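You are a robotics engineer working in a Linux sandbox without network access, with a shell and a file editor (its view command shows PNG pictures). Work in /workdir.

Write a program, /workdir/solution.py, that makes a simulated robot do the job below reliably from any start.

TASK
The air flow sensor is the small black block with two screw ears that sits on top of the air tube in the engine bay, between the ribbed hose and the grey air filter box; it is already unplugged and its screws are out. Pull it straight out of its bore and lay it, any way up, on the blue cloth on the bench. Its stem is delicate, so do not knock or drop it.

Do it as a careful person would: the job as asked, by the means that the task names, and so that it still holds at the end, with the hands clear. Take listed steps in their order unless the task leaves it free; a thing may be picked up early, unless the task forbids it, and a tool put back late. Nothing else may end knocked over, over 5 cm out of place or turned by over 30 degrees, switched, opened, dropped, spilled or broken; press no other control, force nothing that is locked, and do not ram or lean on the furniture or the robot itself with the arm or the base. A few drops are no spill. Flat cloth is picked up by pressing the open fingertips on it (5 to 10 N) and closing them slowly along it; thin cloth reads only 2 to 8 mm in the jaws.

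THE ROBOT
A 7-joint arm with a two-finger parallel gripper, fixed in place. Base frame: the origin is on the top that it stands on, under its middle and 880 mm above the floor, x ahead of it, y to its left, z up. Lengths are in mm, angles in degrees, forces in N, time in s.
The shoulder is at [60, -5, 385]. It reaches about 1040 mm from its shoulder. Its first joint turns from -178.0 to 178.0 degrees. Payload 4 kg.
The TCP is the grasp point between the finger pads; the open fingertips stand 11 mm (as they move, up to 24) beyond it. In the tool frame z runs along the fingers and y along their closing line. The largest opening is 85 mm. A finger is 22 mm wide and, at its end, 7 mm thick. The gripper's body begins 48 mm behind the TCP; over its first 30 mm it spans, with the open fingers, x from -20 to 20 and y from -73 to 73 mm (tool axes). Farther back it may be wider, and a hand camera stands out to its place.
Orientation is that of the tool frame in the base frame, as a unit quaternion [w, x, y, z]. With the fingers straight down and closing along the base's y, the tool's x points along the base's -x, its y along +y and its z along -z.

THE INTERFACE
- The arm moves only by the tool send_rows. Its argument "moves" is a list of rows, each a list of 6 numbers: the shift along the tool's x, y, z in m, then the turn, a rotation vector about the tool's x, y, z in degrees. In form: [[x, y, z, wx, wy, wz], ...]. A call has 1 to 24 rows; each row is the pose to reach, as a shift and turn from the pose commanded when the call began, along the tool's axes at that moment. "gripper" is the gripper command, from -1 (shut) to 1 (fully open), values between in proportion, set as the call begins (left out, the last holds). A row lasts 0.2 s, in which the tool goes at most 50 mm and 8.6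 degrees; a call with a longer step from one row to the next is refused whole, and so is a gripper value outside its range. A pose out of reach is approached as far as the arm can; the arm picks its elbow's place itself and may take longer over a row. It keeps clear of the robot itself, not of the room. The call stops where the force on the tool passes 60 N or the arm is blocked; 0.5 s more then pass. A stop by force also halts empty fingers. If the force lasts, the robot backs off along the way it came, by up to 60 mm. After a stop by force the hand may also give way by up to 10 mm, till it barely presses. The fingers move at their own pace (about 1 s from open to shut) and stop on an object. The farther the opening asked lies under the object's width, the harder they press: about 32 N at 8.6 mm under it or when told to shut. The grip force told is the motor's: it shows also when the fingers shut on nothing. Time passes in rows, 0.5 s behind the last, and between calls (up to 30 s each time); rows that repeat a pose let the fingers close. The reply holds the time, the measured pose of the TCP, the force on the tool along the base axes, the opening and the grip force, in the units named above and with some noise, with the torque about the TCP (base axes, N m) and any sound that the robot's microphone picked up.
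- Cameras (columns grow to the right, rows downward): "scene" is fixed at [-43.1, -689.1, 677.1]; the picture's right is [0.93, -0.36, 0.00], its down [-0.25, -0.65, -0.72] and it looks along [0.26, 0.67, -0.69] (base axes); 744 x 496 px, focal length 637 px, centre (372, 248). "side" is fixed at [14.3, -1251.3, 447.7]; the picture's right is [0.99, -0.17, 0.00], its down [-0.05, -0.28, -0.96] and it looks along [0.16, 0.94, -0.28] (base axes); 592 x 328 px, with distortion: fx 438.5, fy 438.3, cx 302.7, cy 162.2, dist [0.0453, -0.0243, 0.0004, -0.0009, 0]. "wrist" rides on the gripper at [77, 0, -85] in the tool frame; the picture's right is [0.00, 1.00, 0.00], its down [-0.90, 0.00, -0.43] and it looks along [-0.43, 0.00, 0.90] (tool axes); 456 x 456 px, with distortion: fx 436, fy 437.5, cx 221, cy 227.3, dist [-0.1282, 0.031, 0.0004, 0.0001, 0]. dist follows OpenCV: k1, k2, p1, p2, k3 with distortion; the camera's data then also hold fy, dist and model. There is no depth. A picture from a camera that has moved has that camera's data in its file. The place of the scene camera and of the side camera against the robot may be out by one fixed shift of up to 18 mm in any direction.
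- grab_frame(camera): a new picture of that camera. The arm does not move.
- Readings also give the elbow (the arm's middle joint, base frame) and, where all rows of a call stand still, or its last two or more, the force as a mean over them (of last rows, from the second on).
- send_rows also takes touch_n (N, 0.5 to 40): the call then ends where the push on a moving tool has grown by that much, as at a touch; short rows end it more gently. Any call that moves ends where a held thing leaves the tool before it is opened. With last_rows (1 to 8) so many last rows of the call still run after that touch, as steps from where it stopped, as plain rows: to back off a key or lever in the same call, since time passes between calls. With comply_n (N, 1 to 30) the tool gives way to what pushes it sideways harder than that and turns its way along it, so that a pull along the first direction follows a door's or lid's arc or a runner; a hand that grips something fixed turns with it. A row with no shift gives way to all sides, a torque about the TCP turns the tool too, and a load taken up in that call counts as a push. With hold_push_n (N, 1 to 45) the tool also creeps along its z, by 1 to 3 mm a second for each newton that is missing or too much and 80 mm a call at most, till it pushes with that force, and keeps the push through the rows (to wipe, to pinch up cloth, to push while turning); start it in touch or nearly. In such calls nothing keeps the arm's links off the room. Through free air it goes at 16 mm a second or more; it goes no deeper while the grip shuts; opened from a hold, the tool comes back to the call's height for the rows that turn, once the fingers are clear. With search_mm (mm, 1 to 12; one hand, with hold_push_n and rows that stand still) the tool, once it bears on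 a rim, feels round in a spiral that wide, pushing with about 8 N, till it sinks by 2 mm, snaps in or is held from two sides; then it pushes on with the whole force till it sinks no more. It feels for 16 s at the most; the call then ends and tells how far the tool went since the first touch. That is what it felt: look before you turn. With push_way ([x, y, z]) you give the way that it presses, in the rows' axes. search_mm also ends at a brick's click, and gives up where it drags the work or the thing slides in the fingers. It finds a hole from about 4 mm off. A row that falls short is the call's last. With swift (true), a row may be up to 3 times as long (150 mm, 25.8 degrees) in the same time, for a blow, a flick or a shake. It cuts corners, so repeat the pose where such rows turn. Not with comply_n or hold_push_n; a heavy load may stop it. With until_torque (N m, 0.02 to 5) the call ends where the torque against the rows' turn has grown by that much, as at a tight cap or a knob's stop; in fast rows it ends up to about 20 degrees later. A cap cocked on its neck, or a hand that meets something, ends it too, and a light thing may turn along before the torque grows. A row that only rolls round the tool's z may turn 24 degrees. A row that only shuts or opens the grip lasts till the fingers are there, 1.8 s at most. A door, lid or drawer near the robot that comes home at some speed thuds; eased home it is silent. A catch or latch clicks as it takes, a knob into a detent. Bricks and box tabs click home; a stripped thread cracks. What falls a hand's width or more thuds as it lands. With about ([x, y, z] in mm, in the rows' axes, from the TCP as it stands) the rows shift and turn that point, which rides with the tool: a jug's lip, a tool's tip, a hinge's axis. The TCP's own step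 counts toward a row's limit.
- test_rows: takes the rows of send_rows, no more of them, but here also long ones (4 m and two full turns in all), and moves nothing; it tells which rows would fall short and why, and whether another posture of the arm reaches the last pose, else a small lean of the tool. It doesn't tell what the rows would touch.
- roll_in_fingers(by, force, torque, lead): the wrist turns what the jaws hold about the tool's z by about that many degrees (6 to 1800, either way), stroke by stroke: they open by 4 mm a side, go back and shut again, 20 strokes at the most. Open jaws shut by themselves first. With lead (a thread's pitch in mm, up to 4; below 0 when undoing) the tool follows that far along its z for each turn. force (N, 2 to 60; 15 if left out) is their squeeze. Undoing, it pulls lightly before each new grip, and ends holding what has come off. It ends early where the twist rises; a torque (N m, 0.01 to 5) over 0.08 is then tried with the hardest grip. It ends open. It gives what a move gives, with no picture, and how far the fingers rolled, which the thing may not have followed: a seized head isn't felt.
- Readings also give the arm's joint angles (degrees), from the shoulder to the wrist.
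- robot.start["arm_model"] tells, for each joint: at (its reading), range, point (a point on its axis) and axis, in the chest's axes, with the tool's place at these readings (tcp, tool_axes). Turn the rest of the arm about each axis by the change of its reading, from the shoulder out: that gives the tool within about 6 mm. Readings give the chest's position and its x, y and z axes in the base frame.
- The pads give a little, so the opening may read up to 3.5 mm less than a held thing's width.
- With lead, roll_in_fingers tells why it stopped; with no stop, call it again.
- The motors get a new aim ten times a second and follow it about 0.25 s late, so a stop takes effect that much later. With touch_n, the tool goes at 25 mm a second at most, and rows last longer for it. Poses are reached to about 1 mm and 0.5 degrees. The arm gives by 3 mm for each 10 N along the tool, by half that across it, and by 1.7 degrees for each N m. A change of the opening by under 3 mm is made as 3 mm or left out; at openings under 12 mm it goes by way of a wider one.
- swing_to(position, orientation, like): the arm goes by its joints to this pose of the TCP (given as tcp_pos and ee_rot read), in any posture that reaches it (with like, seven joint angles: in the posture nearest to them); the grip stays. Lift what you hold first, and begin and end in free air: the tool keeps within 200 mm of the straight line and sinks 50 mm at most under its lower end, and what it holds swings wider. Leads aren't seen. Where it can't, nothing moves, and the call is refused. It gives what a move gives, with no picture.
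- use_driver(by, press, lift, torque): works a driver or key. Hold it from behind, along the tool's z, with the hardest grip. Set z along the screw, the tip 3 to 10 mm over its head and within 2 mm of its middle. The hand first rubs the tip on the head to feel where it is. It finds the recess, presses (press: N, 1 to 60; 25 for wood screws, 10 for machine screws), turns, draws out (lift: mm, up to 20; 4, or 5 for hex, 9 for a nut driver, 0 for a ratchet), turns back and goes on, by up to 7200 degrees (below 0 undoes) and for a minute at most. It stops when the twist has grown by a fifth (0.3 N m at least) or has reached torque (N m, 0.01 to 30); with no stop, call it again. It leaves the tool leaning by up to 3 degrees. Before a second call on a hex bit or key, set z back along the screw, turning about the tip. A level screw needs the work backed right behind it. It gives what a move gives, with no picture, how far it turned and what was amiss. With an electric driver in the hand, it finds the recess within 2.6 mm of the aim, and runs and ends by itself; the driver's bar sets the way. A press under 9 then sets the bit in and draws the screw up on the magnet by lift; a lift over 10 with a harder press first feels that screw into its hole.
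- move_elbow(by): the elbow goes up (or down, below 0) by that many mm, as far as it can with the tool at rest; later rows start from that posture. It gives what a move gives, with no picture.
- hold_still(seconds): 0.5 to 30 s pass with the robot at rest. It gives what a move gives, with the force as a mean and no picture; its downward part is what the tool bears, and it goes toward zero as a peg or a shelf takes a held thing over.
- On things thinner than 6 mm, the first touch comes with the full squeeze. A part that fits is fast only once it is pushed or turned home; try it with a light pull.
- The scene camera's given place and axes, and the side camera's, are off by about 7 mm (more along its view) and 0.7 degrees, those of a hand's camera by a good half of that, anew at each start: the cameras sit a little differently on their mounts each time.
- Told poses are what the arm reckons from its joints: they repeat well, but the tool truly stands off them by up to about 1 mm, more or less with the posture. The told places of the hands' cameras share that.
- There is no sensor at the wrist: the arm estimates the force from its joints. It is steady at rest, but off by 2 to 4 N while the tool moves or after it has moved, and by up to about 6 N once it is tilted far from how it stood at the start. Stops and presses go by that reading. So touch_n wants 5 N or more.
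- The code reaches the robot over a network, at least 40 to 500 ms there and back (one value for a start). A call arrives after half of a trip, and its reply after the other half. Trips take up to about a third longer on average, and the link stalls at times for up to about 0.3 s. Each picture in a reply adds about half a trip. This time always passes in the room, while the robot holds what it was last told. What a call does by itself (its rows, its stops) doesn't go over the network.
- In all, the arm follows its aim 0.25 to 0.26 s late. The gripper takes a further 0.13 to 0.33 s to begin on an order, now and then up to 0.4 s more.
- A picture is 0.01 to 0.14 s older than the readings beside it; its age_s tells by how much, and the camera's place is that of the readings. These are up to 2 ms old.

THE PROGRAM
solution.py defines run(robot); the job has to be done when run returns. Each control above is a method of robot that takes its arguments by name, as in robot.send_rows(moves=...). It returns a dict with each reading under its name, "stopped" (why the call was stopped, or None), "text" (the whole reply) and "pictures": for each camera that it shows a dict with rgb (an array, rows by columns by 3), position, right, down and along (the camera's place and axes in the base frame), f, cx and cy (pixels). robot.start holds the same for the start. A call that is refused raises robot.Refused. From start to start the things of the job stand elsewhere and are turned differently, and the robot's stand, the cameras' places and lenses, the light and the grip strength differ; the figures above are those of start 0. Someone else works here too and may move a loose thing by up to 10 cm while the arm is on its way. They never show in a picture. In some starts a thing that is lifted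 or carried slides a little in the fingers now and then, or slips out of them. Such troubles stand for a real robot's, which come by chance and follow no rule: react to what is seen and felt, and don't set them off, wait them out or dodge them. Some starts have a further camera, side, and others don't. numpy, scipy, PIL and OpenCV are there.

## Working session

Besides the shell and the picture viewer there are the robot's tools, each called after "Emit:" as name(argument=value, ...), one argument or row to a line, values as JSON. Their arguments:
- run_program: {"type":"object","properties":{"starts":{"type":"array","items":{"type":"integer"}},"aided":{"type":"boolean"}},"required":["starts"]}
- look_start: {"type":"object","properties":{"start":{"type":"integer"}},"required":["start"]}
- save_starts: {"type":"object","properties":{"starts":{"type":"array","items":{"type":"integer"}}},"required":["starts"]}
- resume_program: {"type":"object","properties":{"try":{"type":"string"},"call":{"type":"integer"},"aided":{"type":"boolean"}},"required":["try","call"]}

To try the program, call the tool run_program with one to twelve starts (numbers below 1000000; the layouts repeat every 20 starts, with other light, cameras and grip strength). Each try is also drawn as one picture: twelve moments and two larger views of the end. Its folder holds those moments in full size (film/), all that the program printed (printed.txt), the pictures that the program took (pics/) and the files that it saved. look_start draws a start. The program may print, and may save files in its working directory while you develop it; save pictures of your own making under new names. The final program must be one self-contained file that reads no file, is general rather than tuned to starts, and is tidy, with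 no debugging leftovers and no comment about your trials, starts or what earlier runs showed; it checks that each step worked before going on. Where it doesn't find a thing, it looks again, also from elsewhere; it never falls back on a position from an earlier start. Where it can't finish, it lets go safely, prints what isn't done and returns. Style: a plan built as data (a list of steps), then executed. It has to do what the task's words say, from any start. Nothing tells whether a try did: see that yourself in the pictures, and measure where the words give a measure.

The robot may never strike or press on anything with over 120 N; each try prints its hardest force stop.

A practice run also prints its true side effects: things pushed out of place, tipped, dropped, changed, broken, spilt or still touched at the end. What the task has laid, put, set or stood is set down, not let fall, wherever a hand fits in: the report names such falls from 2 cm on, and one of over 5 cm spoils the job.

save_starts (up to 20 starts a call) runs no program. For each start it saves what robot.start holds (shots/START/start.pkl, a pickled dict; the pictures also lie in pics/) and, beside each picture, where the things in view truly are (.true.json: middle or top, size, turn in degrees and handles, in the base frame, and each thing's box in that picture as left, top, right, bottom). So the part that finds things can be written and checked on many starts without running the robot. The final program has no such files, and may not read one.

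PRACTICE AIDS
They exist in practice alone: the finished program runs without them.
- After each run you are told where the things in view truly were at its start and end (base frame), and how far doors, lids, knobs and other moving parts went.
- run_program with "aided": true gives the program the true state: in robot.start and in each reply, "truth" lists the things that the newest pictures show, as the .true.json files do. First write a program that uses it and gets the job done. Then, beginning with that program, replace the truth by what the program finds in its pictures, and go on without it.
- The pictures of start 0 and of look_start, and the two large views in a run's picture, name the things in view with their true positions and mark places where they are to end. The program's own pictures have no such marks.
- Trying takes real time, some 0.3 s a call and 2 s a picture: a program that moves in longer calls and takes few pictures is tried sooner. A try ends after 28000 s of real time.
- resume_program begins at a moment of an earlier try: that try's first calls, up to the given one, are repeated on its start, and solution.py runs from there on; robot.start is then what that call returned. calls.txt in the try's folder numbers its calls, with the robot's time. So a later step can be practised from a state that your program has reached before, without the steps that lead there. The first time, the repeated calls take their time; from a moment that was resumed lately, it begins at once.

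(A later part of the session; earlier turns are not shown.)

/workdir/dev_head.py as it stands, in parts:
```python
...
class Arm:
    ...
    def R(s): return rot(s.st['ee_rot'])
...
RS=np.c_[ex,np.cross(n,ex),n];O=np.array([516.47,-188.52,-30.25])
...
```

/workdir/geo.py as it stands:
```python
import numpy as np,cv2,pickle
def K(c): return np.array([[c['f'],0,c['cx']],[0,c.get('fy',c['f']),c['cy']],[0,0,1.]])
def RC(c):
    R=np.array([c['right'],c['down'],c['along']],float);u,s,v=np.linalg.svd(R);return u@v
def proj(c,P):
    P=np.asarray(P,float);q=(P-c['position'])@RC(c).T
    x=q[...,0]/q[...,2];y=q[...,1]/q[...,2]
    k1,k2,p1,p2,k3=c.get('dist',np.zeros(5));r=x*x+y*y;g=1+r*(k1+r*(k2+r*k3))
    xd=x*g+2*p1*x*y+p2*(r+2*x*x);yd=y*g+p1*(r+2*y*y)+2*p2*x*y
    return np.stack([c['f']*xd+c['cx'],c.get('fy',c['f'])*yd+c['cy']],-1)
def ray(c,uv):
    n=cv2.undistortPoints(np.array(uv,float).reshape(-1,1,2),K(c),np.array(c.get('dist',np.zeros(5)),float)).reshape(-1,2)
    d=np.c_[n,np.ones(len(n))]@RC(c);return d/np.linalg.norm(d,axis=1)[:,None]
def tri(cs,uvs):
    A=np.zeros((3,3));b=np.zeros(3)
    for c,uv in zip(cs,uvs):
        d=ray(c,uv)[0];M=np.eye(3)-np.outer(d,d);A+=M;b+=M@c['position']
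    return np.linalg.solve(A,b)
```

Emit:
run_program(
  starts=[2,3,4,5,6,7,9,10,13,14],
  aided=true,
)

```text
start 2: the program ran to its end; ended at 64 s after 35 calls; force stops 0; side effects: none; picture: runs/005_start2/film.png
truly, at the start (base frame, mm): air flow sensor middle [509.0, -192.0, -61.0], turned -59.0 degrees; shop cloth middle [40.0, -260.0, 1.0], its own corners [[-69.0, -172.0, 1.0], [-48.0, -369.0, 1.0], [150.0, -349.0, 3.0], [129.0, -150.0, 1.0]], 100% lying open; cross-head screwdriver middle [219.0, -436.0, 13.0], turned -104.0 degrees; pliers middle [138.0, -713.0, 8.0], turned 80.0 degrees; torch middle [20.0, -793.0, 22.0], turned -78.0 degrees; spray can cap middle [250.0, -800.0, 25.0], turned -90.0 degrees
truly, at the end (base frame, mm): air flow sensor middle [48.0, -258.0, 16.0], turned 176.0 degrees; shop cloth middle [41.0, -260.0, 1.0], its own corners [[-68.0, -171.0, 1.0], [-47.0, -369.0, 1.0], [150.0, -348.0, 3.0], [130.0, -150.0, 1.0]], 100% lying open; cross-head screwdriver middle [219.0, -436.0, 13.0], turned -104.0 degrees; cross-head screw middle [210.0, -30.0, 23.0], turned -90.0 degrees; steel parts dish middle [210.0, -10.0, 21.0], turned -90.0 degrees; cross-head screw middle [210.0, 10.0, 23.0], turned -90.0 degrees
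truly, parts that move: spray button slides from 0 (shut) to 3 (open) mm: -0 at the start, -0 to -0 on the way, -0 at the end; plug latch turns from 0 (shut) to 9 (open) degrees: -0 at the start, -0 to -0 on the way, -0 at the end
, 'tilt': 74, 'foot_top_z': [-12.0, 62.0]}
touch 55.3 [  20.  -285.2   33.8] F [1.5, 2.4, 3.3] T [-0.2, 0.39, -0.05] w 40.0 35.1 stopped in row 20: the force on the tool changed by as much as was asked; the commanded pose now lies on the row's line, as far along as the tool got ["stopped in row 20: the force on the tool changed by as much as was asked; the commanded pose now lies on the row's line, as far along as the tool got"]
touch at [-0.3  0.  -2.2]
rest 56.6 [  20.  -285.3   33.8] F [1.4, 2.5, 3.2] T [-0.18, 0.38, -0.05] w 40.0 36.0 None ['mean force: [1.42, 2.45, 3.23]']
grip 58.5 [  20.7 -285.2   34.1] F [1.5, 2.3, 2.3] T [-0.22, 0.42, -0.07] w 58.0 0.1 None ['mean force: [1.39, 2.27, 2.42]']
back 61.1 [  -6.1 -306.8   53.9] F [2.5, 1.8, 1.0] T [-0.03, 0.57, -0.01] w 58.0 0.3 None ['mean force: [2.36, 1.83, 1.0]']
    back {'name': 'air flow sensor', 'centre': [48.0, -258.0, 16.0], 'size': [50.0, 48.0, 61.0], 'yaw': 176.0, 'tilt': 75, 'foot_top_z': [-21.0, 52.0]}
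up 63.5 [  -6.5 -306.7  143.6] F [1.0, 0.1, -1.3] T [0.25, 0.06, 0.08] w 84.9 0.1 None ['mean force: [0.99, 0.43, -1.05]']
    end {'name': 'air flow sensor', 'centre': [48.0, -258.0, 16.0], 'size': [50.0, 48.0, 61.0], 'yaw': 176.0, 'tilt': 75, 'foot_top_z': [-21.0, 52.0]}
..............................
..............................
..............................
..............................
..............................
..............................
..............................
..............................
..............................
..............................
..............................
..............................
..............................
..............................
..............................
..............................
..............................
..............................
..............................
..............................
..............................
..............................
..............................
..............................
..............................
..............................
..............................
..............................
..............................
..............................
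..............................
..............................
..............................
..............................
..............................
..............................
..............................
..............................
..............................
..............................

start 3: the program ran to its end; ended at 75 s after 35 calls; force stops 0; side effects: none; picture: runs/005_start3/film.png
truly, at the start (base frame, mm): air flow sensor middle [509.0, -192.0, -61.0], turned -59.0 degrees; shop cloth middle [40.0, -260.0, 1.0], its own corners [[-69.0, -172.0, 1.0], [-48.0, -369.0, 1.0], [150.0, -349.0, 3.0], [129.0, -150.0, 1.0]], 100% lying open; plug latch middle [555.0, -126.0, -59.0], turned to -0.0 degrees (shut 0.0, open 9.0); cross-head screw middle [210.0, 10.0, 23.0], turned -90.0 degrees; sensor wiring plug middle [548.0, -130.0, -63.0], turned -79.0 degrees; cross-head screw middle [210.0, -30.0, 23.0], turned -90.0 degrees; steel parts dish middle [210.0, -10.0, 21.0], turned -90.0 degrees; sensor wire middle [588.0, -135.0, -81.0]; sensor wire middle [587.0, -136.0, -81.0]; sensor wire middle [587.0, -137.0, -81.0]; oil filler cap middle [675.0, 170.0, -30.0], turned -90.0 degrees; spray button middle [625.0, -393.0, 138.0], slid to -0.0 (shut 0.0, open 3.0)
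truly, at the end (base frame, mm): air flow sensor middle [48.0, -258.0, 16.0], turned 176.0 degrees; shop cloth middle [40.0, -260.0, 1.0], its own corners [[-69.0, -171.0, 1.0], [-47.0, -369.0, 1.0], [150.0, -349.0, 3.0], [129.0, -150.0, 1.0]], 100% lying open; cross-head screwdriver middle [219.0, -356.0, 13.0], turned -104.0 degrees; cross-head screw middle [210.0, -30.0, 23.0], turned -90.0 degrees; steel parts dish middle [210.0, -10.0, 21.0], turned -90.0 degrees; pliers middle [138.0, -633.0, 8.0], turned 80.0 degrees; cross-head screw middle [210.0, 10.0, 23.0], turned -90.0 degrees
truly, parts that move: plug latch turns from 0 (shut) to 9 (open) degrees: -0 at the start, -0 to -0 on the way, -0 at the end; spray button slides from 0 (shut) to 3 (open) mm: -0 at the start, -0 to -0 on the way, -0 at the end
foot_top_z': [-10.0, 63.0]}
touch 66.5 [  20.3 -285.    33.8] F [-2.7, 1.5, 0.4] T [0.17, -0.3, -0.22] w 40.2 44.7 stopped in row 22: the force on the tool changed by as much as was asked; the commanded pose now lies on the row's line, as far along as the tool got ["stopped in row 22: the force on the tool changed by as much as was asked; the commanded pose now lies on the row's line, as far along as the tool got"]
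touch at [-0.   0.2 -2.2]
rest 67.7 [  20.3 -285.1   33.8] F [-2.7, 1.5, 0.4] T [0.16, -0.31, -0.2] w 40.2 44.6 None ['mean force: [-2.69, 1.46, 0.37]']
grip 69.4 [  20.3 -285.1   33.8] F [-2.5, 1.4, -0.4] T [0.14, -0.28, -0.19] w 57.7 0.1 None ['mean force: [-2.67, 1.36, -0.22]']
back 72.1 [  -5.4 -307.1   54.2] F [-2.2, 2.4, -1.5] T [0.16, -0.42, -0.51] w 57.7 0.0 None ['mean force: [-2.48, 2.47, -1.21]']
    back {'name': 'air flow sensor', 'centre': [48.0, -258.0, 16.0], 'size': [50.0, 48.0, 61.0], 'yaw': 176.0, 'tilt': 75, 'foot_top_z': [-21.0, 52.0]}
up 74.4 [  -5.7 -307.4  144.2] F [-1.6, 2.2, -0.4] T [0.09, -0.36, -0.58] w 85.0 0.0 None ['mean force: [-1.78, 1.88, -0.45]']
    end {'name': 'air flow sensor', 'centre': [48.0, -258.0, 16.0], 'size': [50.0, 48.0, 61.0], 'yaw': 176.0, 'tilt': 75, 'foot_top_z': [-21.0, 52.0]}
..............................
..............................
..............................
..............................
..............................
..............................
..............................
..............................
..............................
..............................
..............................
..............................
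..............................
..............................
..............................
..............................
..............................
..............................
..............................
..............................
..............................
..............................
..............................
..............................
..............................
..............................
..............................
..............................
..............................
..............................
..............................
..............................
..............................
..............................
..............................
..............................
..............................
..............................
..............................
..............................

start 4: the program ran to its end; ended at 61 s after 35 calls; force stops 0; side effects: none; picture: runs/005_start4/film.png
truly, at the start (base frame, mm): air flow sensor middle [509.0, -192.0, -61.0], turned -59.0 degrees; shop cloth middle [40.0, -260.0, 1.0], its own corners [[-69.0, -172.0, 1.0], [-48.0, -369.0, 1.0], [150.0, -349.0, 3.0], [129.0, -150.0, 1.0]], 100% lying open; pliers middle [138.0, -509.0, 8.0], turned 80.0 degrees; cross-head screwdriver middle [219.0, -232.0, 13.0], turned -104.0 degrees; spray button middle [625.0, -393.0, 138.0], slid to -0.0 (shut 0.0, open 3.0); sensor cleaner can middle [625.0, -393.0, 37.0], turned -133.0 degrees; torch middle [20.0, -589.0, 22.0], turned -78.0 degrees; spray can cap middle [250.0, -800.0, 25.0], turned -90.0 degrees
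truly, at the end (base frame, mm): air flow sensor middle [48.0, -258.0, 16.0], turned 175.0 degrees; shop cloth middle [40.0, -260.0, 1.0], its own corners [[-69.0, -171.0, 1.0], [-48.0, -369.0, 1.0], [150.0, -349.0, 3.0], [129.0, -150.0, 1.0]], 100% lying open; cross-head screwdriver middle [219.0, -232.0, 13.0], turned -104.0 degrees; pliers middle [138.0, -509.0, 8.0], turned 80.0 degrees; torch middle [20.0, -589.0, 22.0], turned -78.0 degrees; cross-head screwdriver middle [-58.0, -577.0, 13.0], turned -82.0 degrees; cross-head screw middle [210.0, -30.0, 23.0], turned -90.0 degrees; steel parts dish middle [210.0, -10.0, 21.0], turned -90.0 degrees; cross-head screw middle [210.0, 10.0, 23.0], turned -90.0 degrees
truly, parts that move: spray button slides from 0 (shut) to 3 (open) mm: -0 at the start, -0 to -0 on the way, -0 at the end; plug latch turns from 0 (shut) to 9 (open) degrees: -0 at the start, -0 to -0 on the way, -0 at the end
lt': 74, 'foot_top_z': [-11.0, 63.0]}
touch 52.4 [  20.  -285.4   33.6] F [-1.0, -3.0, 4.5] T [0.03, 0.28, 0.54] w 40.0 27.5 stopped in row 22: the force on the tool changed by as much as was asked; the commanded pose now lies on the row's line, as far along as the tool got ["stopped in row 22: the force on the tool changed by as much as was asked; the commanded pose now lies on the row's line, as far along as the tool got"]
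touch at [-0.3 -0.2 -2.4]
rest 53.6 [  20.  -285.5   33.6] F [-1.0, -2.9, 4.4] T [0.03, 0.3, 0.55] w 40.0 27.4 None ['mean force: [-1.0, -2.98, 4.36]']
grip 55.4 [  20.  -285.5   33.6] F [-0.8, -3.1, 3.9] T [0.01, 0.29, 0.55] w 58.0 0.2 None ['mean force: [-0.92, -3.15, 3.93]']
back 58.1 [  -6.5 -306.5   54.1] F [0.6, 0.4, 3.4] T [-0.17, 0.32, 0.14] w 58.0 0.0 None ['mean force: [0.46, 0.36, 3.39]']
    back {'name': 'air flow sensor', 'centre': [48.0, -258.0, 16.0], 'size': [50.0, 48.0, 61.0], 'yaw': 175.0, 'tilt': 75, 'foot_top_z': [-21.0, 52.0]}
up 60.3 [  -6.5 -306.4  144.1] F [-1.4, 0.2, 3.0] T [-0.02, 0.09, -0.09] w 85.2 0.0 None ['mean force: [-1.18, 0.33, 3.28]']
    end {'name': 'air flow sensor', 'centre': [48.0, -258.0, 16.0], 'size': [50.0, 48.0, 61.0], 'yaw': 175.0, 'tilt': 75, 'foot_top_z': [-21.0, 52.0]}
..............................
..............................
..............................
..............................
..............................
..............................
..............................
..............................
..............................
..............................
..............................
..............................
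..............................
..............................
..............................
..............................
..............................
..............................
..............................
..............................
..............................
..............................
..............................
..............................
..............................
..............................
..............................
..............................
..............................
..............................
..............................
..............................
..............................
..............................
..............................
..............................
..............................
..............................
..............................
..............................

start 5: the program ran to its end; ended at 62 s after 35 calls; force stops 0; side effects: none; picture: runs/005_start5/film.png
truly, at the start (base frame, mm): air flow sensor middle [509.0, -192.0, -61.0], turned -59.0 degrees; shop cloth middle [40.0, -260.0, 1.0], its own corners [[-69.0, -172.0, 1.0], [-48.0, -369.0, 1.0], [150.0, -349.0, 3.0], [129.0, -150.0, 1.0]], 100% lying open; cross-head screwdriver middle [219.0, -282.0, 13.0], turned -104.0 degrees; spray button middle [625.0, -393.0, 138.0], slid to -0.0 (shut 0.0, open 3.0); sensor cleaner can middle [625.0, -393.0, 37.0], turned -133.0 degrees; pliers middle [138.0, -559.0, 8.0], turned 80.0 degrees; fuse box lid middle [649.0, -388.0, -75.0], turned -90.0 degrees; cross-head screw middle [210.0, -30.0, 23.0], turned -90.0 degrees; sensor wiring plug middle [548.0, -130.0, -63.0], turned -79.0 degrees
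truly, at the end (base frame, mm): air flow sensor middle [47.0, -259.0, 16.0], turned 174.0 degrees; shop cloth middle [40.0, -260.0, 1.0], its own corners [[-69.0, -171.0, 1.0], [-48.0, -369.0, 1.0], [150.0, -349.0, 3.0], [129.0, -150.0, 1.0]], 100% lying open; cross-head screwdriver middle [219.0, -282.0, 13.0], turned -104.0 degrees; pliers middle [138.0, -559.0, 8.0], turned 80.0 degrees; torch middle [20.0, -639.0, 22.0], turned -78.0 degrees; cross-head screw middle [210.0, -30.0, 23.0], turned -90.0 degrees; cross-head screwdriver middle [-58.0, -627.0, 13.0], turned -82.0 degrees; steel parts dish middle [210.0, -10.0, 21.0], turned -90.0 degrees; cross-head screw middle [210.0, 10.0, 23.0], turned -90.0 degrees
truly, parts that move: spray button slides from 0 (shut) to 3 (open) mm: -0 at the start, -0 to -0 on the way, -0 at the end; plug latch turns from 0 (shut) to 9 (open) degrees: -0 at the start, -0 to -0 on the way, -0 at the end
 'foot_top_z': [-11.0, 63.0]}
touch 54.0 [  19.9 -285.3   33.6] F [-0.2, -2.7, 1.5] T [0.18, -0.23, 0.16] w 40.0 40.0 stopped in row 21: the force on the tool changed by as much as was asked; the commanded pose now lies on the row's line, as far along as the tool got ["stopped in row 21: the force on the tool changed by as much as was asked; the commanded pose now lies on the row's line, as far along as the tool got"]
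touch at [-0.4 -0.1 -2.4]
rest 55.3 [  19.8 -285.4   33.6] F [-0.1, -2.7, 1.2] T [0.19, -0.23, 0.16] w 40.0 40.4 None ['mean force: [-0.15, -2.8, 1.35]']
grip 57.0 [  19.8 -285.4   33.6] F [0.3, -2.9, 0.2] T [0.18, -0.13, 0.14] w 58.0 0.0 None ['mean force: [0.27, -2.74, 0.43]']
back 59.7 [  -6.5 -306.5   54.2] F [-0.4, -3.9, -1.1] T [0.48, -0.17, 0.08] w 58.0 0.0 None ['mean force: [-0.44, -3.97, -1.04]']
    back {'name': 'air flow sensor', 'centre': [47.0, -259.0, 16.0], 'size': [50.0, 48.0, 61.0], 'yaw': 174.0, 'tilt': 75, 'foot_top_z': [-21.0, 52.0]}
up 62.1 [  -6.6 -307.   144. ] F [-0.2, -3.7, 0.7] T [0.18, -0.06, 0.0] w 84.8 0.1 None ['mean force: [-0.15, -3.64, 1.01]']
    end {'name': 'air flow sensor', 'centre': [47.0, -259.0, 16.0], 'size': [50.0, 48.0, 61.0], 'yaw': 174.0, 'tilt': 75, 'foot_top_z': [-21.0, 52.0]}
..............................
..............................
..............................
..............................
..............................
..............................
..............................
..............................
..............................
..............................
..............................
..............................
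..............................
..............................
..............................
..............................
..............................
..............................
..............................
..............................
..............................
..............................
..............................
..............................
..............................
..............................
..............................
..............................
..............................
..............................
..............................
..............................
..............................
..............................
..............................
..............................
..............................
..............................
..............................
..............................

start 6: the program ran to its end; ended at 58 s after 35 calls; force stops 0; side effects: none; picture: runs/005_start6/film.png
truly, at the start (base frame, mm): air flow sensor middle [509.0, -192.0, -61.0], turned -59.0 degrees; shop cloth middle [40.0, -260.0, 1.0], its own corners [[-69.0, -172.0, 1.0], [-48.0, -369.0, 1.0], [150.0, -349.0, 3.0], [129.0, -150.0, 1.0]], 100% lying open; cross-head screwdriver middle [219.0, -377.0, 13.0], turned -104.0 degrees; spray button middle [625.0, -393.0, 138.0], slid to -0.0 (shut 0.0, open 3.0); cross-head screw middle [210.0, -30.0, 23.0], turned -90.0 degrees; sensor cleaner can middle [625.0, -393.0, 37.0], turned -133.0 degrees; steel parts dish middle [210.0, -10.0, 21.0], turned -90.0 degrees; cross-head screw middle [210.0, 10.0, 23.0], turned -90.0 degrees
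truly, at the end (base frame, mm): air flow sensor middle [49.0, -258.0, 16.0], turned 174.0 degrees; shop cloth middle [40.0, -260.0, 1.0], its own corners [[-69.0, -172.0, 1.0], [-48.0, -369.0, 1.0], [150.0, -349.0, 3.0], [129.0, -150.0, 1.0]], 100% lying open; cross-head screwdriver middle [219.0, -377.0, 13.0], turned -104.0 degrees; cross-head screw middle [210.0, -30.0, 23.0], turned -90.0 degrees; steel parts dish middle [210.0, -10.0, 21.0], turned -90.0 degrees; cross-head screw middle [210.0, 10.0, 23.0], turned -90.0 degrees
truly, parts that move: spray button slides from 0 (shut) to 3 (open) mm: -0 at the start, -0 to -0 on the way, -0 at the end; plug latch turns from 0 (shut) to 9 (open) degrees: -0 at the start, -0 to -0 on the way, -0 at the end
74, 'foot_top_z': [-12.0, 62.0]}
touch 50.8 [  21.2 -285.5   34.4] F [-0.4, 2.5, 2.7] T [-0.16, 0.24, -0.33] w 40.0 37.2 stopped in row 20: the force on the tool changed by as much as was asked; the commanded pose now lies on the row's line, as far along as the tool got ["stopped in row 20: the force on the tool changed by as much as was asked; the commanded pose now lies on the row's line, as far along as the tool got"]
touch at [ 0.9 -0.3 -1.6]
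rest 51.9 [  21.2 -285.5   34.4] F [-0.3, 2.6, 2.8] T [-0.18, 0.26, -0.34] w 40.0 37.2 None ['mean force: [-0.37, 2.52, 2.72]']
grip 53.5 [  21.2 -285.5   34.4] F [-0.5, 2.4, 1.4] T [-0.17, 0.2, -0.27] w 58.0 0.1 None ['mean force: [-0.49, 2.44, 1.74]']
back 56.1 [  -5.1 -307.7   54. ] F [-0.1, 3.1, 0.8] T [-0.21, 0.05, -0.29] w 58.0 0.0 None ['mean force: [-0.05, 3.19, 0.73]']
    back {'name': 'air flow sensor', 'centre': [49.0, -258.0, 16.0], 'size': [50.0, 48.0, 61.0], 'yaw': 174.0, 'tilt': 74, 'foot_top_z': [-21.0, 53.0]}
up 58.2 [  -5.2 -307.1  145.2] F [-0.5, 1.9, 0.2] T [-0.01, -0.03, -0.23] w 84.9 0.1 None ['mean force: [-0.57, 2.09, 0.5]']
    end {'name': 'air flow sensor', 'centre': [49.0, -258.0, 16.0], 'size': [50.0, 48.0, 61.0], 'yaw': 174.0, 'tilt': 74, 'foot_top_z': [-21.0, 53.0]}
..............................
..............................
..............................
..............................
..............................
..............................
..............................
..............................
..............................
..............................
..............................
..............................
..............................
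..............................
..............................
..............................
..............................
..............................
..............................
..............................
..............................
..............................
..............................
..............................
..............................
..............................
..............................
..............................
..............................
..............................
..............................
..............................
..............................
..............................
..............................
..............................
..............................
..............................
..............................
..............................

start 7: the program ran to its end; ended at 89 s after 35 calls; force stops 0; side effects: none; picture: runs/005_start7/film.png
truly, at the start (base frame, mm): air flow sensor middle [509.0, -192.0, -61.0], turned -59.0 degrees; shop cloth middle [40.0, -260.0, 1.0], its own corners [[-69.0, -172.0, 1.0], [-48.0, -369.0, 1.0], [150.0, -349.0, 3.0], [129.0, -150.0, 1.0]], 100% lying open; plug latch middle [555.0, -126.0, -59.0], turned to -0.0 degrees (shut 0.0, open 9.0); oil filler cap middle [675.0, 170.0, -30.0], turned -90.0 degrees; sensor wiring plug middle [548.0, -130.0, -63.0], turned -79.0 degrees; sensor wire middle [588.0, -134.0, -81.0]; sensor wire middle [587.0, -136.0, -81.0]; sensor wire middle [587.0, -137.0, -81.0]; steel parts dish middle [210.0, -10.0, 21.0], turned -90.0 degrees; spray button middle [625.0, -392.0, 138.0], slid to -0.0 (shut 0.0, open 3.0)
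truly, at the end (base frame, mm): air flow sensor middle [48.0, -258.0, 16.0], turned 176.0 degrees; shop cloth middle [40.0, -260.0, 1.0], its own corners [[-69.0, -171.0, 1.0], [-48.0, -369.0, 1.0], [150.0, -349.0, 3.0], [129.0, -150.0, 1.0]], 100% lying open; cross-head screwdriver middle [219.0, -425.0, 13.0], turned -104.0 degrees; cross-head screw middle [210.0, -30.0, 23.0], turned -90.0 degrees; steel parts dish middle [210.0, -10.0, 21.0], turned -90.0 degrees; cross-head screw middle [210.0, 10.0, 23.0], turned -90.0 degrees
truly, parts that move: plug latch turns from 0 (shut) to 9 (open) degrees: -0 at the start, -0 to -0 on the way, -0 at the end; spray button slides from 0 (shut) to 3 (open) mm: -0 at the start, -0 to -0 on the way, -0 at the end
7.0, 'tilt': 74, 'foot_top_z': [-12.0, 62.0]}
touch 77.9 [  20.5 -285.2   33.9] F [1.3, 1.1, 0.2] T [0.0, 0.1, 0.2] w 40.0 40.9 stopped in row 21: the force on the tool changed by as much as was asked; the commanded pose now lies on the row's line, as far along as the tool got ["stopped in row 21: the force on the tool changed by as much as was asked; the commanded pose now lies on the row's line, as far along as the tool got"]
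touch at [ 0.2  0.  -2.1]
rest 79.5 [  20.3 -285.4   34.3] F [1.3, 1.7, 0.9] T [0.1, 0.06, 0.07] w 40.0 41.0 None ['mean force: [1.38, 1.82, 0.66]']
grip 81.7 [  20.3 -285.4   34.3] F [1.6, 1.7, -0.6] T [0.04, 0.05, 0.07] w 58.0 0.0 None ['mean force: [1.51, 1.78, -0.4]']
back 84.7 [  -5.8 -306.4   54.1] F [-0.1, 2.8, -1.5] T [0.03, -0.08, -0.14] w 58.0 0.0 None ['mean force: [-0.27, 2.86, -1.36]']
    back {'name': 'air flow sensor', 'centre': [48.0, -258.0, 16.0], 'size': [50.0, 48.0, 61.0], 'yaw': 176.0, 'tilt': 75, 'foot_top_z': [-21.0, 52.0]}
up 87.9 [  -5.8 -307.4  144.3] F [1.0, 1.5, -1.7] T [0.1, -0.07, 0.05] w 84.8 0.0 None ['mean force: [1.05, 1.94, -1.55]']
    end {'name': 'air flow sensor', 'centre': [48.0, -258.0, 16.0], 'size': [50.0, 48.0, 61.0], 'yaw': 176.0, 'tilt': 75, 'foot_top_z': [-21.0, 52.0]}
..............................
..............................
..............................
..............................
..............................
..............................
..............................
..............................
..............................
..............................
..............................
..............................
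..............................
..............................
..............................
..............................
..............................
..............................
..............................
..............................
..............................
..............................
..............................
..............................
..............................
..............................
..............................
..............................
..............................
..............................
..............................
..............................
..............................
..............................
..............................
..............................
..............................
..............................
..............................
..............................

start 9: the program ran to its end; ended at 56 s after 35 calls; force stops 0; side effects: none; picture: runs/005_start9/film.png
truly, at the start (base frame, mm): air flow sensor middle [509.0, -192.0, -61.0], turned -59.0 degrees; shop cloth middle [40.0, -260.0, 1.0], its own corners [[-69.0, -172.0, 1.0], [-48.0, -369.0, 1.0], [150.0, -349.0, 3.0], [129.0, -150.0, 1.0]], 100% lying open; spray button middle [625.0, -392.0, 138.0], slid to -0.0 (shut 0.0, open 3.0); sensor cleaner can middle [625.0, -393.0, 37.0], turned -133.0 degrees; cross-head screwdriver middle [219.0, -357.0, 13.0], turned -104.0 degrees; cross-head screw middle [210.0, -30.0, 23.0], turned -90.0 degrees; plug latch middle [555.0, -126.0, -59.0], turned to -0.0 degrees (shut 0.0, open 9.0); sensor wiring plug middle [548.0, -130.0, -63.0], turned -79.0 degrees; steel parts dish middle [210.0, -10.0, 21.0], turned -90.0 degrees; cross-head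 screw middle [210.0, 10.0, 23.0], turned -90.0 degrees; sensor wire middle [587.0, -137.0, -81.0]; sensor wire middle [587.0, -136.0, -81.0]; sensor wire middle [588.0, -134.0, -81.0]
truly, at the end (base frame, mm): air flow sensor middle [47.0, -259.0, 16.0], turned 172.0 degrees; shop cloth middle [40.0, -260.0, 1.0], its own corners [[-69.0, -172.0, 1.0], [-48.0, -369.0, 1.0], [150.0, -349.0, 3.0], [129.0, -150.0, 1.0]], 100% lying open; cross-head screwdriver middle [219.0, -357.0, 13.0], turned -104.0 degrees; cross-head screw middle [210.0, -30.0, 23.0], turned -90.0 degrees; steel parts dish middle [210.0, -10.0, 21.0], turned -90.0 degrees; pliers middle [138.0, -634.0, 8.0], turned 80.0 degrees; cross-head screw middle [210.0, 10.0, 23.0], turned -90.0 degrees; torch middle [20.0, -714.0, 22.0], turned -78.0 degrees
truly, parts that move: spray button slides from 0 (shut) to 3 (open) mm: -0 at the start, -0 to -0 on the way, -0 at the end; plug latch turns from 0 (shut) to 9 (open) degrees: -0 at the start, -0 to -0 on the way, -0 at the end
oot_top_z': [-11.0, 62.0]}
touch 48.6 [  19.6 -285.5   34.2] F [-1.0, -3.7, 0.9] T [0.6, -0.15, 0.36] w 40.0 29.6 stopped in row 19: the force on the tool changed by as much as was asked; the commanded pose now lies on the row's line, as far along as the tool got ["stopped in row 19: the force on the tool changed by as much as was asked; the commanded pose now lies on the row's line, as far along as the tool got"]
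touch at [-0.7 -0.3 -1.8]
rest 49.7 [  19.6 -285.5   34.3] F [-1.0, -3.6, 0.9] T [0.58, -0.16, 0.34] w 40.0 28.9 None ['mean force: [-0.98, -3.57, 0.83]']
grip 51.5 [  19.6 -285.6   34.3] F [-1.0, -3.7, -0.3] T [0.58, -0.16, 0.37] w 58.0 0.1 None ['mean force: [-0.91, -3.7, -0.06]']
back 54.0 [  -6.8 -307.5   54.3] F [0.0, -0.4, -2.8] T [0.38, -0.28, 0.14] w 58.0 0.1 None ['mean force: [0.05, -0.45, -2.82]']
    back {'name': 'air flow sensor', 'centre': [47.0, -259.0, 16.0], 'size': [50.0, 48.0, 61.0], 'yaw': 172.0, 'tilt': 74, 'foot_top_z': [-21.0, 53.0]}
up 56.1 [  -6.2 -307.5  145.1] F [-0.3, -2.9, -2.9] T [0.54, -0.18, 0.47] w 85.1 0.1 None ['mean force: [0.01, -3.01, -2.76]']
    end {'name': 'air flow sensor', 'centre': [47.0, -259.0, 16.0], 'size': [50.0, 48.0, 61.0], 'yaw': 172.0, 'tilt': 74, 'foot_top_z': [-21.0, 53.0]}
..............................
..............................
..............................
..............................
..............................
..............................
..............................
..............................
..............................
..............................
..............................
..............................
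..............................
..............................
..............................
..............................
..............................
..............................
..............................
..............................
..............................
..............................
..............................
..............................
..............................
..............................
..............................
..............................
..............................
..............................
..............................
..............................
..............................
..............................
..............................
..............................
..............................
..............................
..............................
..............................

start 10: the program ran to its end; ended at 66 s after 35 calls; force stops 0; side effects: none; picture: runs/005_start10/film.png
truly, at the start (base frame, mm): air flow sensor middle [509.0, -192.0, -61.0], turned -59.0 degrees; shop cloth middle [40.0, -260.0, 1.0], its own corners [[-69.0, -172.0, 1.0], [-48.0, -369.0, 1.0], [150.0, -349.0, 3.0], [129.0, -150.0, 1.0]], 100% lying open; spray button middle [625.0, -393.0, 138.0], slid to -0.0 (shut 0.0, open 3.0); sensor cleaner can middle [625.0, -393.0, 37.0], turned -133.0 degrees; plug latch middle [555.0, -126.0, -59.0], turned to -0.0 degrees (shut 0.0, open 9.0); sensor wiring plug middle [548.0, -130.0, -63.0], turned -79.0 degrees; sensor wire middle [587.0, -137.0, -81.0]; sensor wire middle [587.0, -136.0, -81.0]; sensor wire middle [588.0, -135.0, -81.0]; fuse box lid middle [649.0, -388.0, -75.0], turned -90.0 degrees; oil filler cap middle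 [675.0, 170.0, -30.0], turned -90.0 degrees
truly, at the end (base frame, mm): air flow sensor middle [48.0, -258.0, 16.0], turned 174.0 degrees; shop cloth middle [40.0, -260.0, 1.0], its own corners [[-69.0, -171.0, 1.0], [-48.0, -369.0, 1.0], [150.0, -349.0, 3.0], [129.0, -150.0, 1.0]], 100% lying open; cross-head screwdriver middle [219.0, -405.0, 13.0], turned -104.0 degrees; cross-head screw middle [210.0, -30.0, 23.0], turned -90.0 degrees; steel parts dish middle [210.0, -10.0, 21.0], turned -90.0 degrees; cross-head screw middle [210.0, 10.0, 23.0], turned -90.0 degrees; pliers middle [138.0, -682.0, 8.0], turned 80.0 degrees
truly, parts that move: spray button slides from 0 (shut) to 3 (open) mm: -0 at the start, -0 to -0 on the way, -0 at the end; plug latch turns from 0 (shut) to 9 (open) degrees: -0 at the start, -0 to -0 on the way, -0 at the end
: 178.0, 'tilt': 74, 'foot_top_z': [-11.0, 63.0]}
touch 57.2 [  20.2 -285.5   34. ] F [1.5, 1.3, 1.4] T [0.19, 0.27, -0.01] w 40.0 37.1 stopped in row 21: the force on the tool changed by as much as was asked; the commanded pose now lies on the row's line, as far along as the tool got ["stopped in row 21: the force on the tool changed by as much as was asked; the commanded pose now lies on the row's line, as far along as the tool got"]
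touch at [-0.1 -0.3 -2. ]
rest 58.6 [  20.4 -285.5   33.8] F [2.4, 1.1, 1.3] T [0.2, 0.34, 0.09] w 40.0 37.3 None ['mean force: [2.43, 1.12, 1.27]']
grip 60.4 [  20.4 -285.5   33.8] F [2.3, 1.2, 0.4] T [0.16, 0.36, 0.08] w 58.0 0.0 None ['mean force: [2.24, 1.22, 0.75]']
back 63.1 [  -5.8 -307.6   54.1] F [0.2, -0.6, 1.2] T [0.36, 0.05, 0.17] w 58.0 0.0 None ['mean force: [0.21, -0.6, 1.15]']
    back {'name': 'air flow sensor', 'centre': [48.0, -258.0, 16.0], 'size': [50.0, 48.0, 61.0], 'yaw': 174.0, 'tilt': 74, 'foot_top_z': [-21.0, 53.0]}
up 65.7 [  -6.  -306.8  143.8] F [0.9, 0.7, 0.6] T [0.25, 0.08, -0.08] w 84.7 0.1 None ['mean force: [1.5, 0.13, 0.96]']
    end {'name': 'air flow sensor', 'centre': [48.0, -258.0, 16.0], 'size': [50.0, 48.0, 61.0], 'yaw': 174.0, 'tilt': 74, 'foot_top_z': [-21.0, 53.0]}
..............................
..............................
..............................
..............................
..............................
..............................
..............................
..............................
..............................
..............................
..............................
..............................
..............................
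..............................
..............................
..............................
..............................
..............................
..............................
..............................
..............................
..............................
..............................
..............................
..............................
..............................
..............................
..............................
..............................
..............................
..............................
..............................
..............................
..............................
..............................
..............................
..............................
..............................
..............................
..............................

start 13: the program ran to its end; ended at 66 s after 35 calls; force stops 0; side effects: none; picture: runs/005_start13/film.png
truly, at the start (base frame, mm): air flow sensor middle [509.0, -192.0, -61.0], turned -59.0 degrees; shop cloth middle [40.0, -260.0, 1.0], its own corners [[-69.0, -172.0, 1.0], [-48.0, -369.0, 1.0], [150.0, -349.0, 3.0], [129.0, -150.0, 1.0]], 100% lying open; cross-head screwdriver middle [219.0, -408.0, 13.0], turned -104.0 degrees; steel parts dish middle [210.0, -10.0, 21.0], turned -90.0 degrees; spray button middle [625.0, -393.0, 138.0], slid to -0.0 (shut 0.0, open 3.0); sensor cleaner can middle [625.0, -393.0, 37.0], turned -133.0 degrees; sensor wiring plug middle [548.0, -130.0, -63.0], turned -79.0 degrees
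truly, at the end (base frame, mm): air flow sensor middle [48.0, -259.0, 16.0], turned 172.0 degrees; shop cloth middle [40.0, -260.0, 1.0], its own corners [[-69.0, -172.0, 1.0], [-48.0, -369.0, 1.0], [150.0, -349.0, 3.0], [129.0, -150.0, 1.0]], 100% lying open; cross-head screwdriver middle [219.0, -408.0, 13.0], turned -104.0 degrees; cross-head screw middle [210.0, -30.0, 23.0], turned -90.0 degrees; steel parts dish middle [210.0, -10.0, 21.0], turned -90.0 degrees; cross-head screw middle [210.0, 10.0, 23.0], turned -90.0 degrees
truly, parts that move: spray button slides from 0 (shut) to 3 (open) mm: -0 at the start, -0 to -0 on the way, -0 at the end; plug latch turns from 0 (shut) to 9 (open) degrees: -0 at the start, -0 to -0 on the way, -0 at the end
top_z': [-11.0, 62.0]}
touch 56.6 [  20.4 -285.4   33.5] F [-1.5, -1.1, 0.7] T [-0.25, -0.08, 0.09] w 40.0 27.8 stopped in row 20: the force on the tool changed by as much as was asked; the commanded pose now lies on the row's line, as far along as the tool got ["stopped in row 20: the force on the tool changed by as much as was asked; the commanded pose now lies on the row's line, as far along as the tool got"]
touch at [ 0.1 -0.2 -2.5]
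rest 58.0 [  20.1 -284.5   34. ] F [-1.2, -2.3, 0.1] T [-0.16, -0.05, 0.23] w 40.0 27.3 None ['mean force: [-1.29, -2.0, 0.29]']
grip 59.9 [  20.1 -284.5   33.9] F [-1.3, -1.9, -0.4] T [-0.17, 0.01, 0.21] w 58.0 0.0 None ['mean force: [-1.2, -1.92, -0.45]']
back 62.6 [  -6.4 -306.8   54.1] F [-1.5, -1.2, 0.0] T [-0.17, -0.08, 0.03] w 58.0 0.1 None ['mean force: [-1.65, -1.29, 0.18]']
    back {'name': 'air flow sensor', 'centre': [48.0, -259.0, 16.0], 'size': [50.0, 48.0, 61.0], 'yaw': 172.0, 'tilt': 74, 'foot_top_z': [-21.0, 53.0]}
up 65.1 [  -5.9 -306.6  143.6] F [-2.6, -0.1, 0.4] T [-0.31, -0.15, -0.01] w 85.2 0.1 None ['mean force: [-2.33, -0.29, 0.54]']
    end {'name': 'air flow sensor', 'centre': [48.0, -259.0, 16.0], 'size': [50.0, 48.0, 61.0], 'yaw': 172.0, 'tilt': 74, 'foot_top_z': [-21.0, 53.0]}
..............................
..............................
..............................
..............................
..............................
..............................
..............................
..............................
..............................
..............................
..............................
..............................
..............................
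..............................
..............................
..............................
..............................
..............................
..............................
..............................
..............................
..............................
..............................
..............................
..............................
..............................
..............................
..............................
..............................
..............................
..............................
..............................
..............................
..............................
..............................
..............................
..............................
..............................
..............................
..............................

start 14: the program ran to its end; ended at 64 s after 35 calls; force stops 0; side effects: none; picture: runs/005_start14/film.png
truly, at the start (base frame, mm): air flow sensor middle [509.0, -192.0, -61.0], turned -59.0 degrees; shop cloth middle [40.0, -260.0, 1.0], its own corners [[-69.0, -172.0, 1.0], [-48.0, -369.0, 1.0], [150.0, -349.0, 3.0], [129.0, -150.0, 1.0]], 100% lying open; spray button middle [625.0, -393.0, 138.0], slid to -0.0 (shut 0.0, open 3.0); sensor cleaner can middle [625.0, -393.0, 37.0], turned -133.0 degrees; cross-head screwdriver middle [219.0, -445.0, 13.0], turned -104.0 degrees; sensor wiring plug middle [548.0, -130.0, -63.0], turned -79.0 degrees; plug latch middle [555.0, -126.0, -59.0], turned to -0.0 degrees (shut 0.0, open 9.0); steel parts dish middle [210.0, -10.0, 21.0], turned -90.0 degrees; fuse box lid middle [649.0, -388.0, -75.0], turned -90.0 degrees; sensor wire middle [587.0, -137.0, -81.0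]; sensor wire middle [587.0, -136.0, -81.0]; sensor wire middle [588.0, -135.0, -81.0]
truly, at the end (base frame, mm): air flow sensor middle [47.0, -259.0, 16.0], turned 174.0 degrees; shop cloth middle [40.0, -260.0, 1.0], its own corners [[-69.0, -171.0, 1.0], [-48.0, -369.0, 1.0], [150.0, -349.0, 3.0], [129.0, -150.0, 1.0]], 100% lying open; cross-head screwdriver middle [219.0, -445.0, 13.0], turned -104.0 degrees; cross-head screw middle [210.0, -30.0, 23.0], turned -90.0 degrees; steel parts dish middle [210.0, -10.0, 21.0], turned -90.0 degrees; cross-head screw middle [210.0, 10.0, 23.0], turned -90.0 degrees
truly, parts that move: spray button slides from 0 (shut) to 3 (open) mm: -0 at the start, -0 to -0 on the way, -0 at the end; plug latch turns from 0 (shut) to 9 (open) degrees: -0 at the start, -0 to -0 on the way, -0 at the end
 'foot_top_z': [-11.0, 63.0]}
touch 55.5 [  20.5 -285.    33.1] F [-1.9, 2.3, 3.2] T [-0.39, -0.27, -0.08] w 40.0 43.3 stopped in row 21: the force on the tool changed by as much as was asked; the commanded pose now lies on the row's line, as far along as the tool got ["stopped in row 21: the force on the tool changed by as much as was asked; the commanded pose now lies on the row's line, as far along as the tool got"]
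touch at [ 0.2  0.2 -2.9]
rest 56.8 [  20.4 -285.    33.1] F [-2.0, 2.3, 2.9] T [-0.41, -0.27, -0.09] w 40.0 43.7 None ['mean force: [-1.99, 2.32, 2.92]']
grip 58.6 [  20.4 -285.    33. ] F [-1.9, 2.3, 2.4] T [-0.43, -0.24, -0.1] w 58.1 0.0 None ['mean force: [-1.9, 2.35, 2.52]']
back 61.3 [  -6.2 -307.    53.5] F [-1.2, 3.2, 1.5] T [-0.3, -0.07, -0.17] w 58.1 0.1 None ['mean force: [-1.35, 3.17, 1.56]']
    back {'name': 'air flow sensor', 'centre': [47.0, -259.0, 16.0], 'size': [50.0, 48.0, 61.0], 'yaw': 174.0, 'tilt': 75, 'foot_top_z': [-21.0, 52.0]}
up 63.8 [  -5.8 -306.4  143.9] F [-0.4, 0.8, 1.9] T [-0.19, -0.14, -0.07] w 84.7 0.0 None ['mean force: [-0.32, 0.98, 2.33]']
    end {'name': 'air flow sensor', 'centre': [47.0, -259.0, 16.0], 'size': [50.0, 48.0, 61.0], 'yaw': 174.0, 'tilt': 75, 'foot_top_z': [-21.0, 52.0]}
..............................
..............................
..............................
..............................
..............................
..............................
..............................
..............................
..............................
..............................
..............................
..............................
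..............................
..............................
..............................
..............................
..............................
..............................
..............................
..............................
..............................
..............................
..............................
..............................
..............................
..............................
..............................
..............................
..............................
..............................
..............................
..............................
..............................
..............................
..............................
..............................
..............................
..............................
..............................
..............................
```

```bash
cd /workdir; grep -h "elbow\|^pull" runs/005_start{2,3,7}/printed.txt | cut -c1-170; cat > data.py <<'E'
import glob
from geo import *
from dev_head import O,RS,n
D={}
for f in sorted(glob.glob('runs/00[45]_*/views.pkl')):
    D[int(f.split('start')[1].split('/')[0])]=pickle.load(open(f,'rb'))
def ortho(c,z,half=40,s=10,R=RS,O=O):
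    g=(np.arange(int(2*half*s))+.5)/s-half
    x,y=np.meshgrid(g,-g);Q=O+np.stack([x,y,x*0+z],-1)@R.T
    m=proj(c,Q).astype(np.float32)
    return cv2.remap(c['rgb'],m[...,0],m[...,1],cv2.INTER_CUBIC)
E
python3 -c "
from data import *
rows=[]
for s in D:
    r=[]
    for x in [D[s][i] for i in (0,2,3,4,5,6)]:
        im=ortho(x['cam'],-2,34,2.4)[:,:,::-1];m=np.median(im[60:100,60:100])
        im=np.clip(im*(110/m),0,255).astype(np.uint8);cv2.putText(im,'%d:%d'%(s,m),(2,12),0,.4,(0,0,255),1);r.append(im)
    rows.append(np.vstack(r))
cv2.imwrite('pics/v.png',np.hstack(rows))
"
```

```text
elbow 24.3 [-24.3, 63.5, -15.5, 79.9, 30.0, 53.2, 73.8] chest axes: [[1.0, 0.0, 0.0], [0.0, 1.0, 0.0], [0.0, 0.0, 1.0]]
pull 34.6 [ 517.8 -177.6  -13.7] F [1.6, -0.3, -1.1] T [0.03, 0.26, -0.23] w 40.0 35.6 None ['heard: pop']
pull 38.9 [ 533.3 -171.    46.5] F [1.4, 0.0, 0.4] T [0.0, 0.25, -0.07] w 40.0 35.5 None ['mean force: [1.43, -0.06, 0.5]']
elbow 35.1 [-21.3, 62.1, -11.2, 80.7, 25.1, 52.0, 76.7] chest axes: [[1.0, 0.0, 0.0], [0.0, 1.0, 0.0], [0.0, 0.0, 1.0]]
pull 45.4 [ 518.5 -178.4  -14.3] F [-0.3, 0.3, -1.6] T [-0.3, -0.3, 0.05] w 40.2 44.8 None ['heard: pop']
pull 49.6 [ 532.7 -171.    45.6] F [-0.2, -0.2, -1.9] T [-0.13, -0.07, 0.01] w 40.2 44.5 None ['mean force: [-0.51, -0.21, -1.71]']
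elbow 40.7 [-16.0, 61.9, -0.9, 80.1, 13.4, 50.2, 85.6] chest axes: [[1.0, 0.0, 0.0], [0.0, 1.0, 0.0], [0.0, 0.0, 1.0]]
pull 53.5 [ 517.9 -177.4  -14.3] F [0.3, 0.6, -0.6] T [-0.14, 0.11, 0.01] w 40.0 40.8 None ['heard: pop']
pull 58.1 [ 532.9 -171.2   46. ] F [3.5, -1.1, -2.1] T [-0.01, 0.34, -0.21] w 40.0 41.3 None ['mean force: [3.58, -1.05, -2.13]']
```

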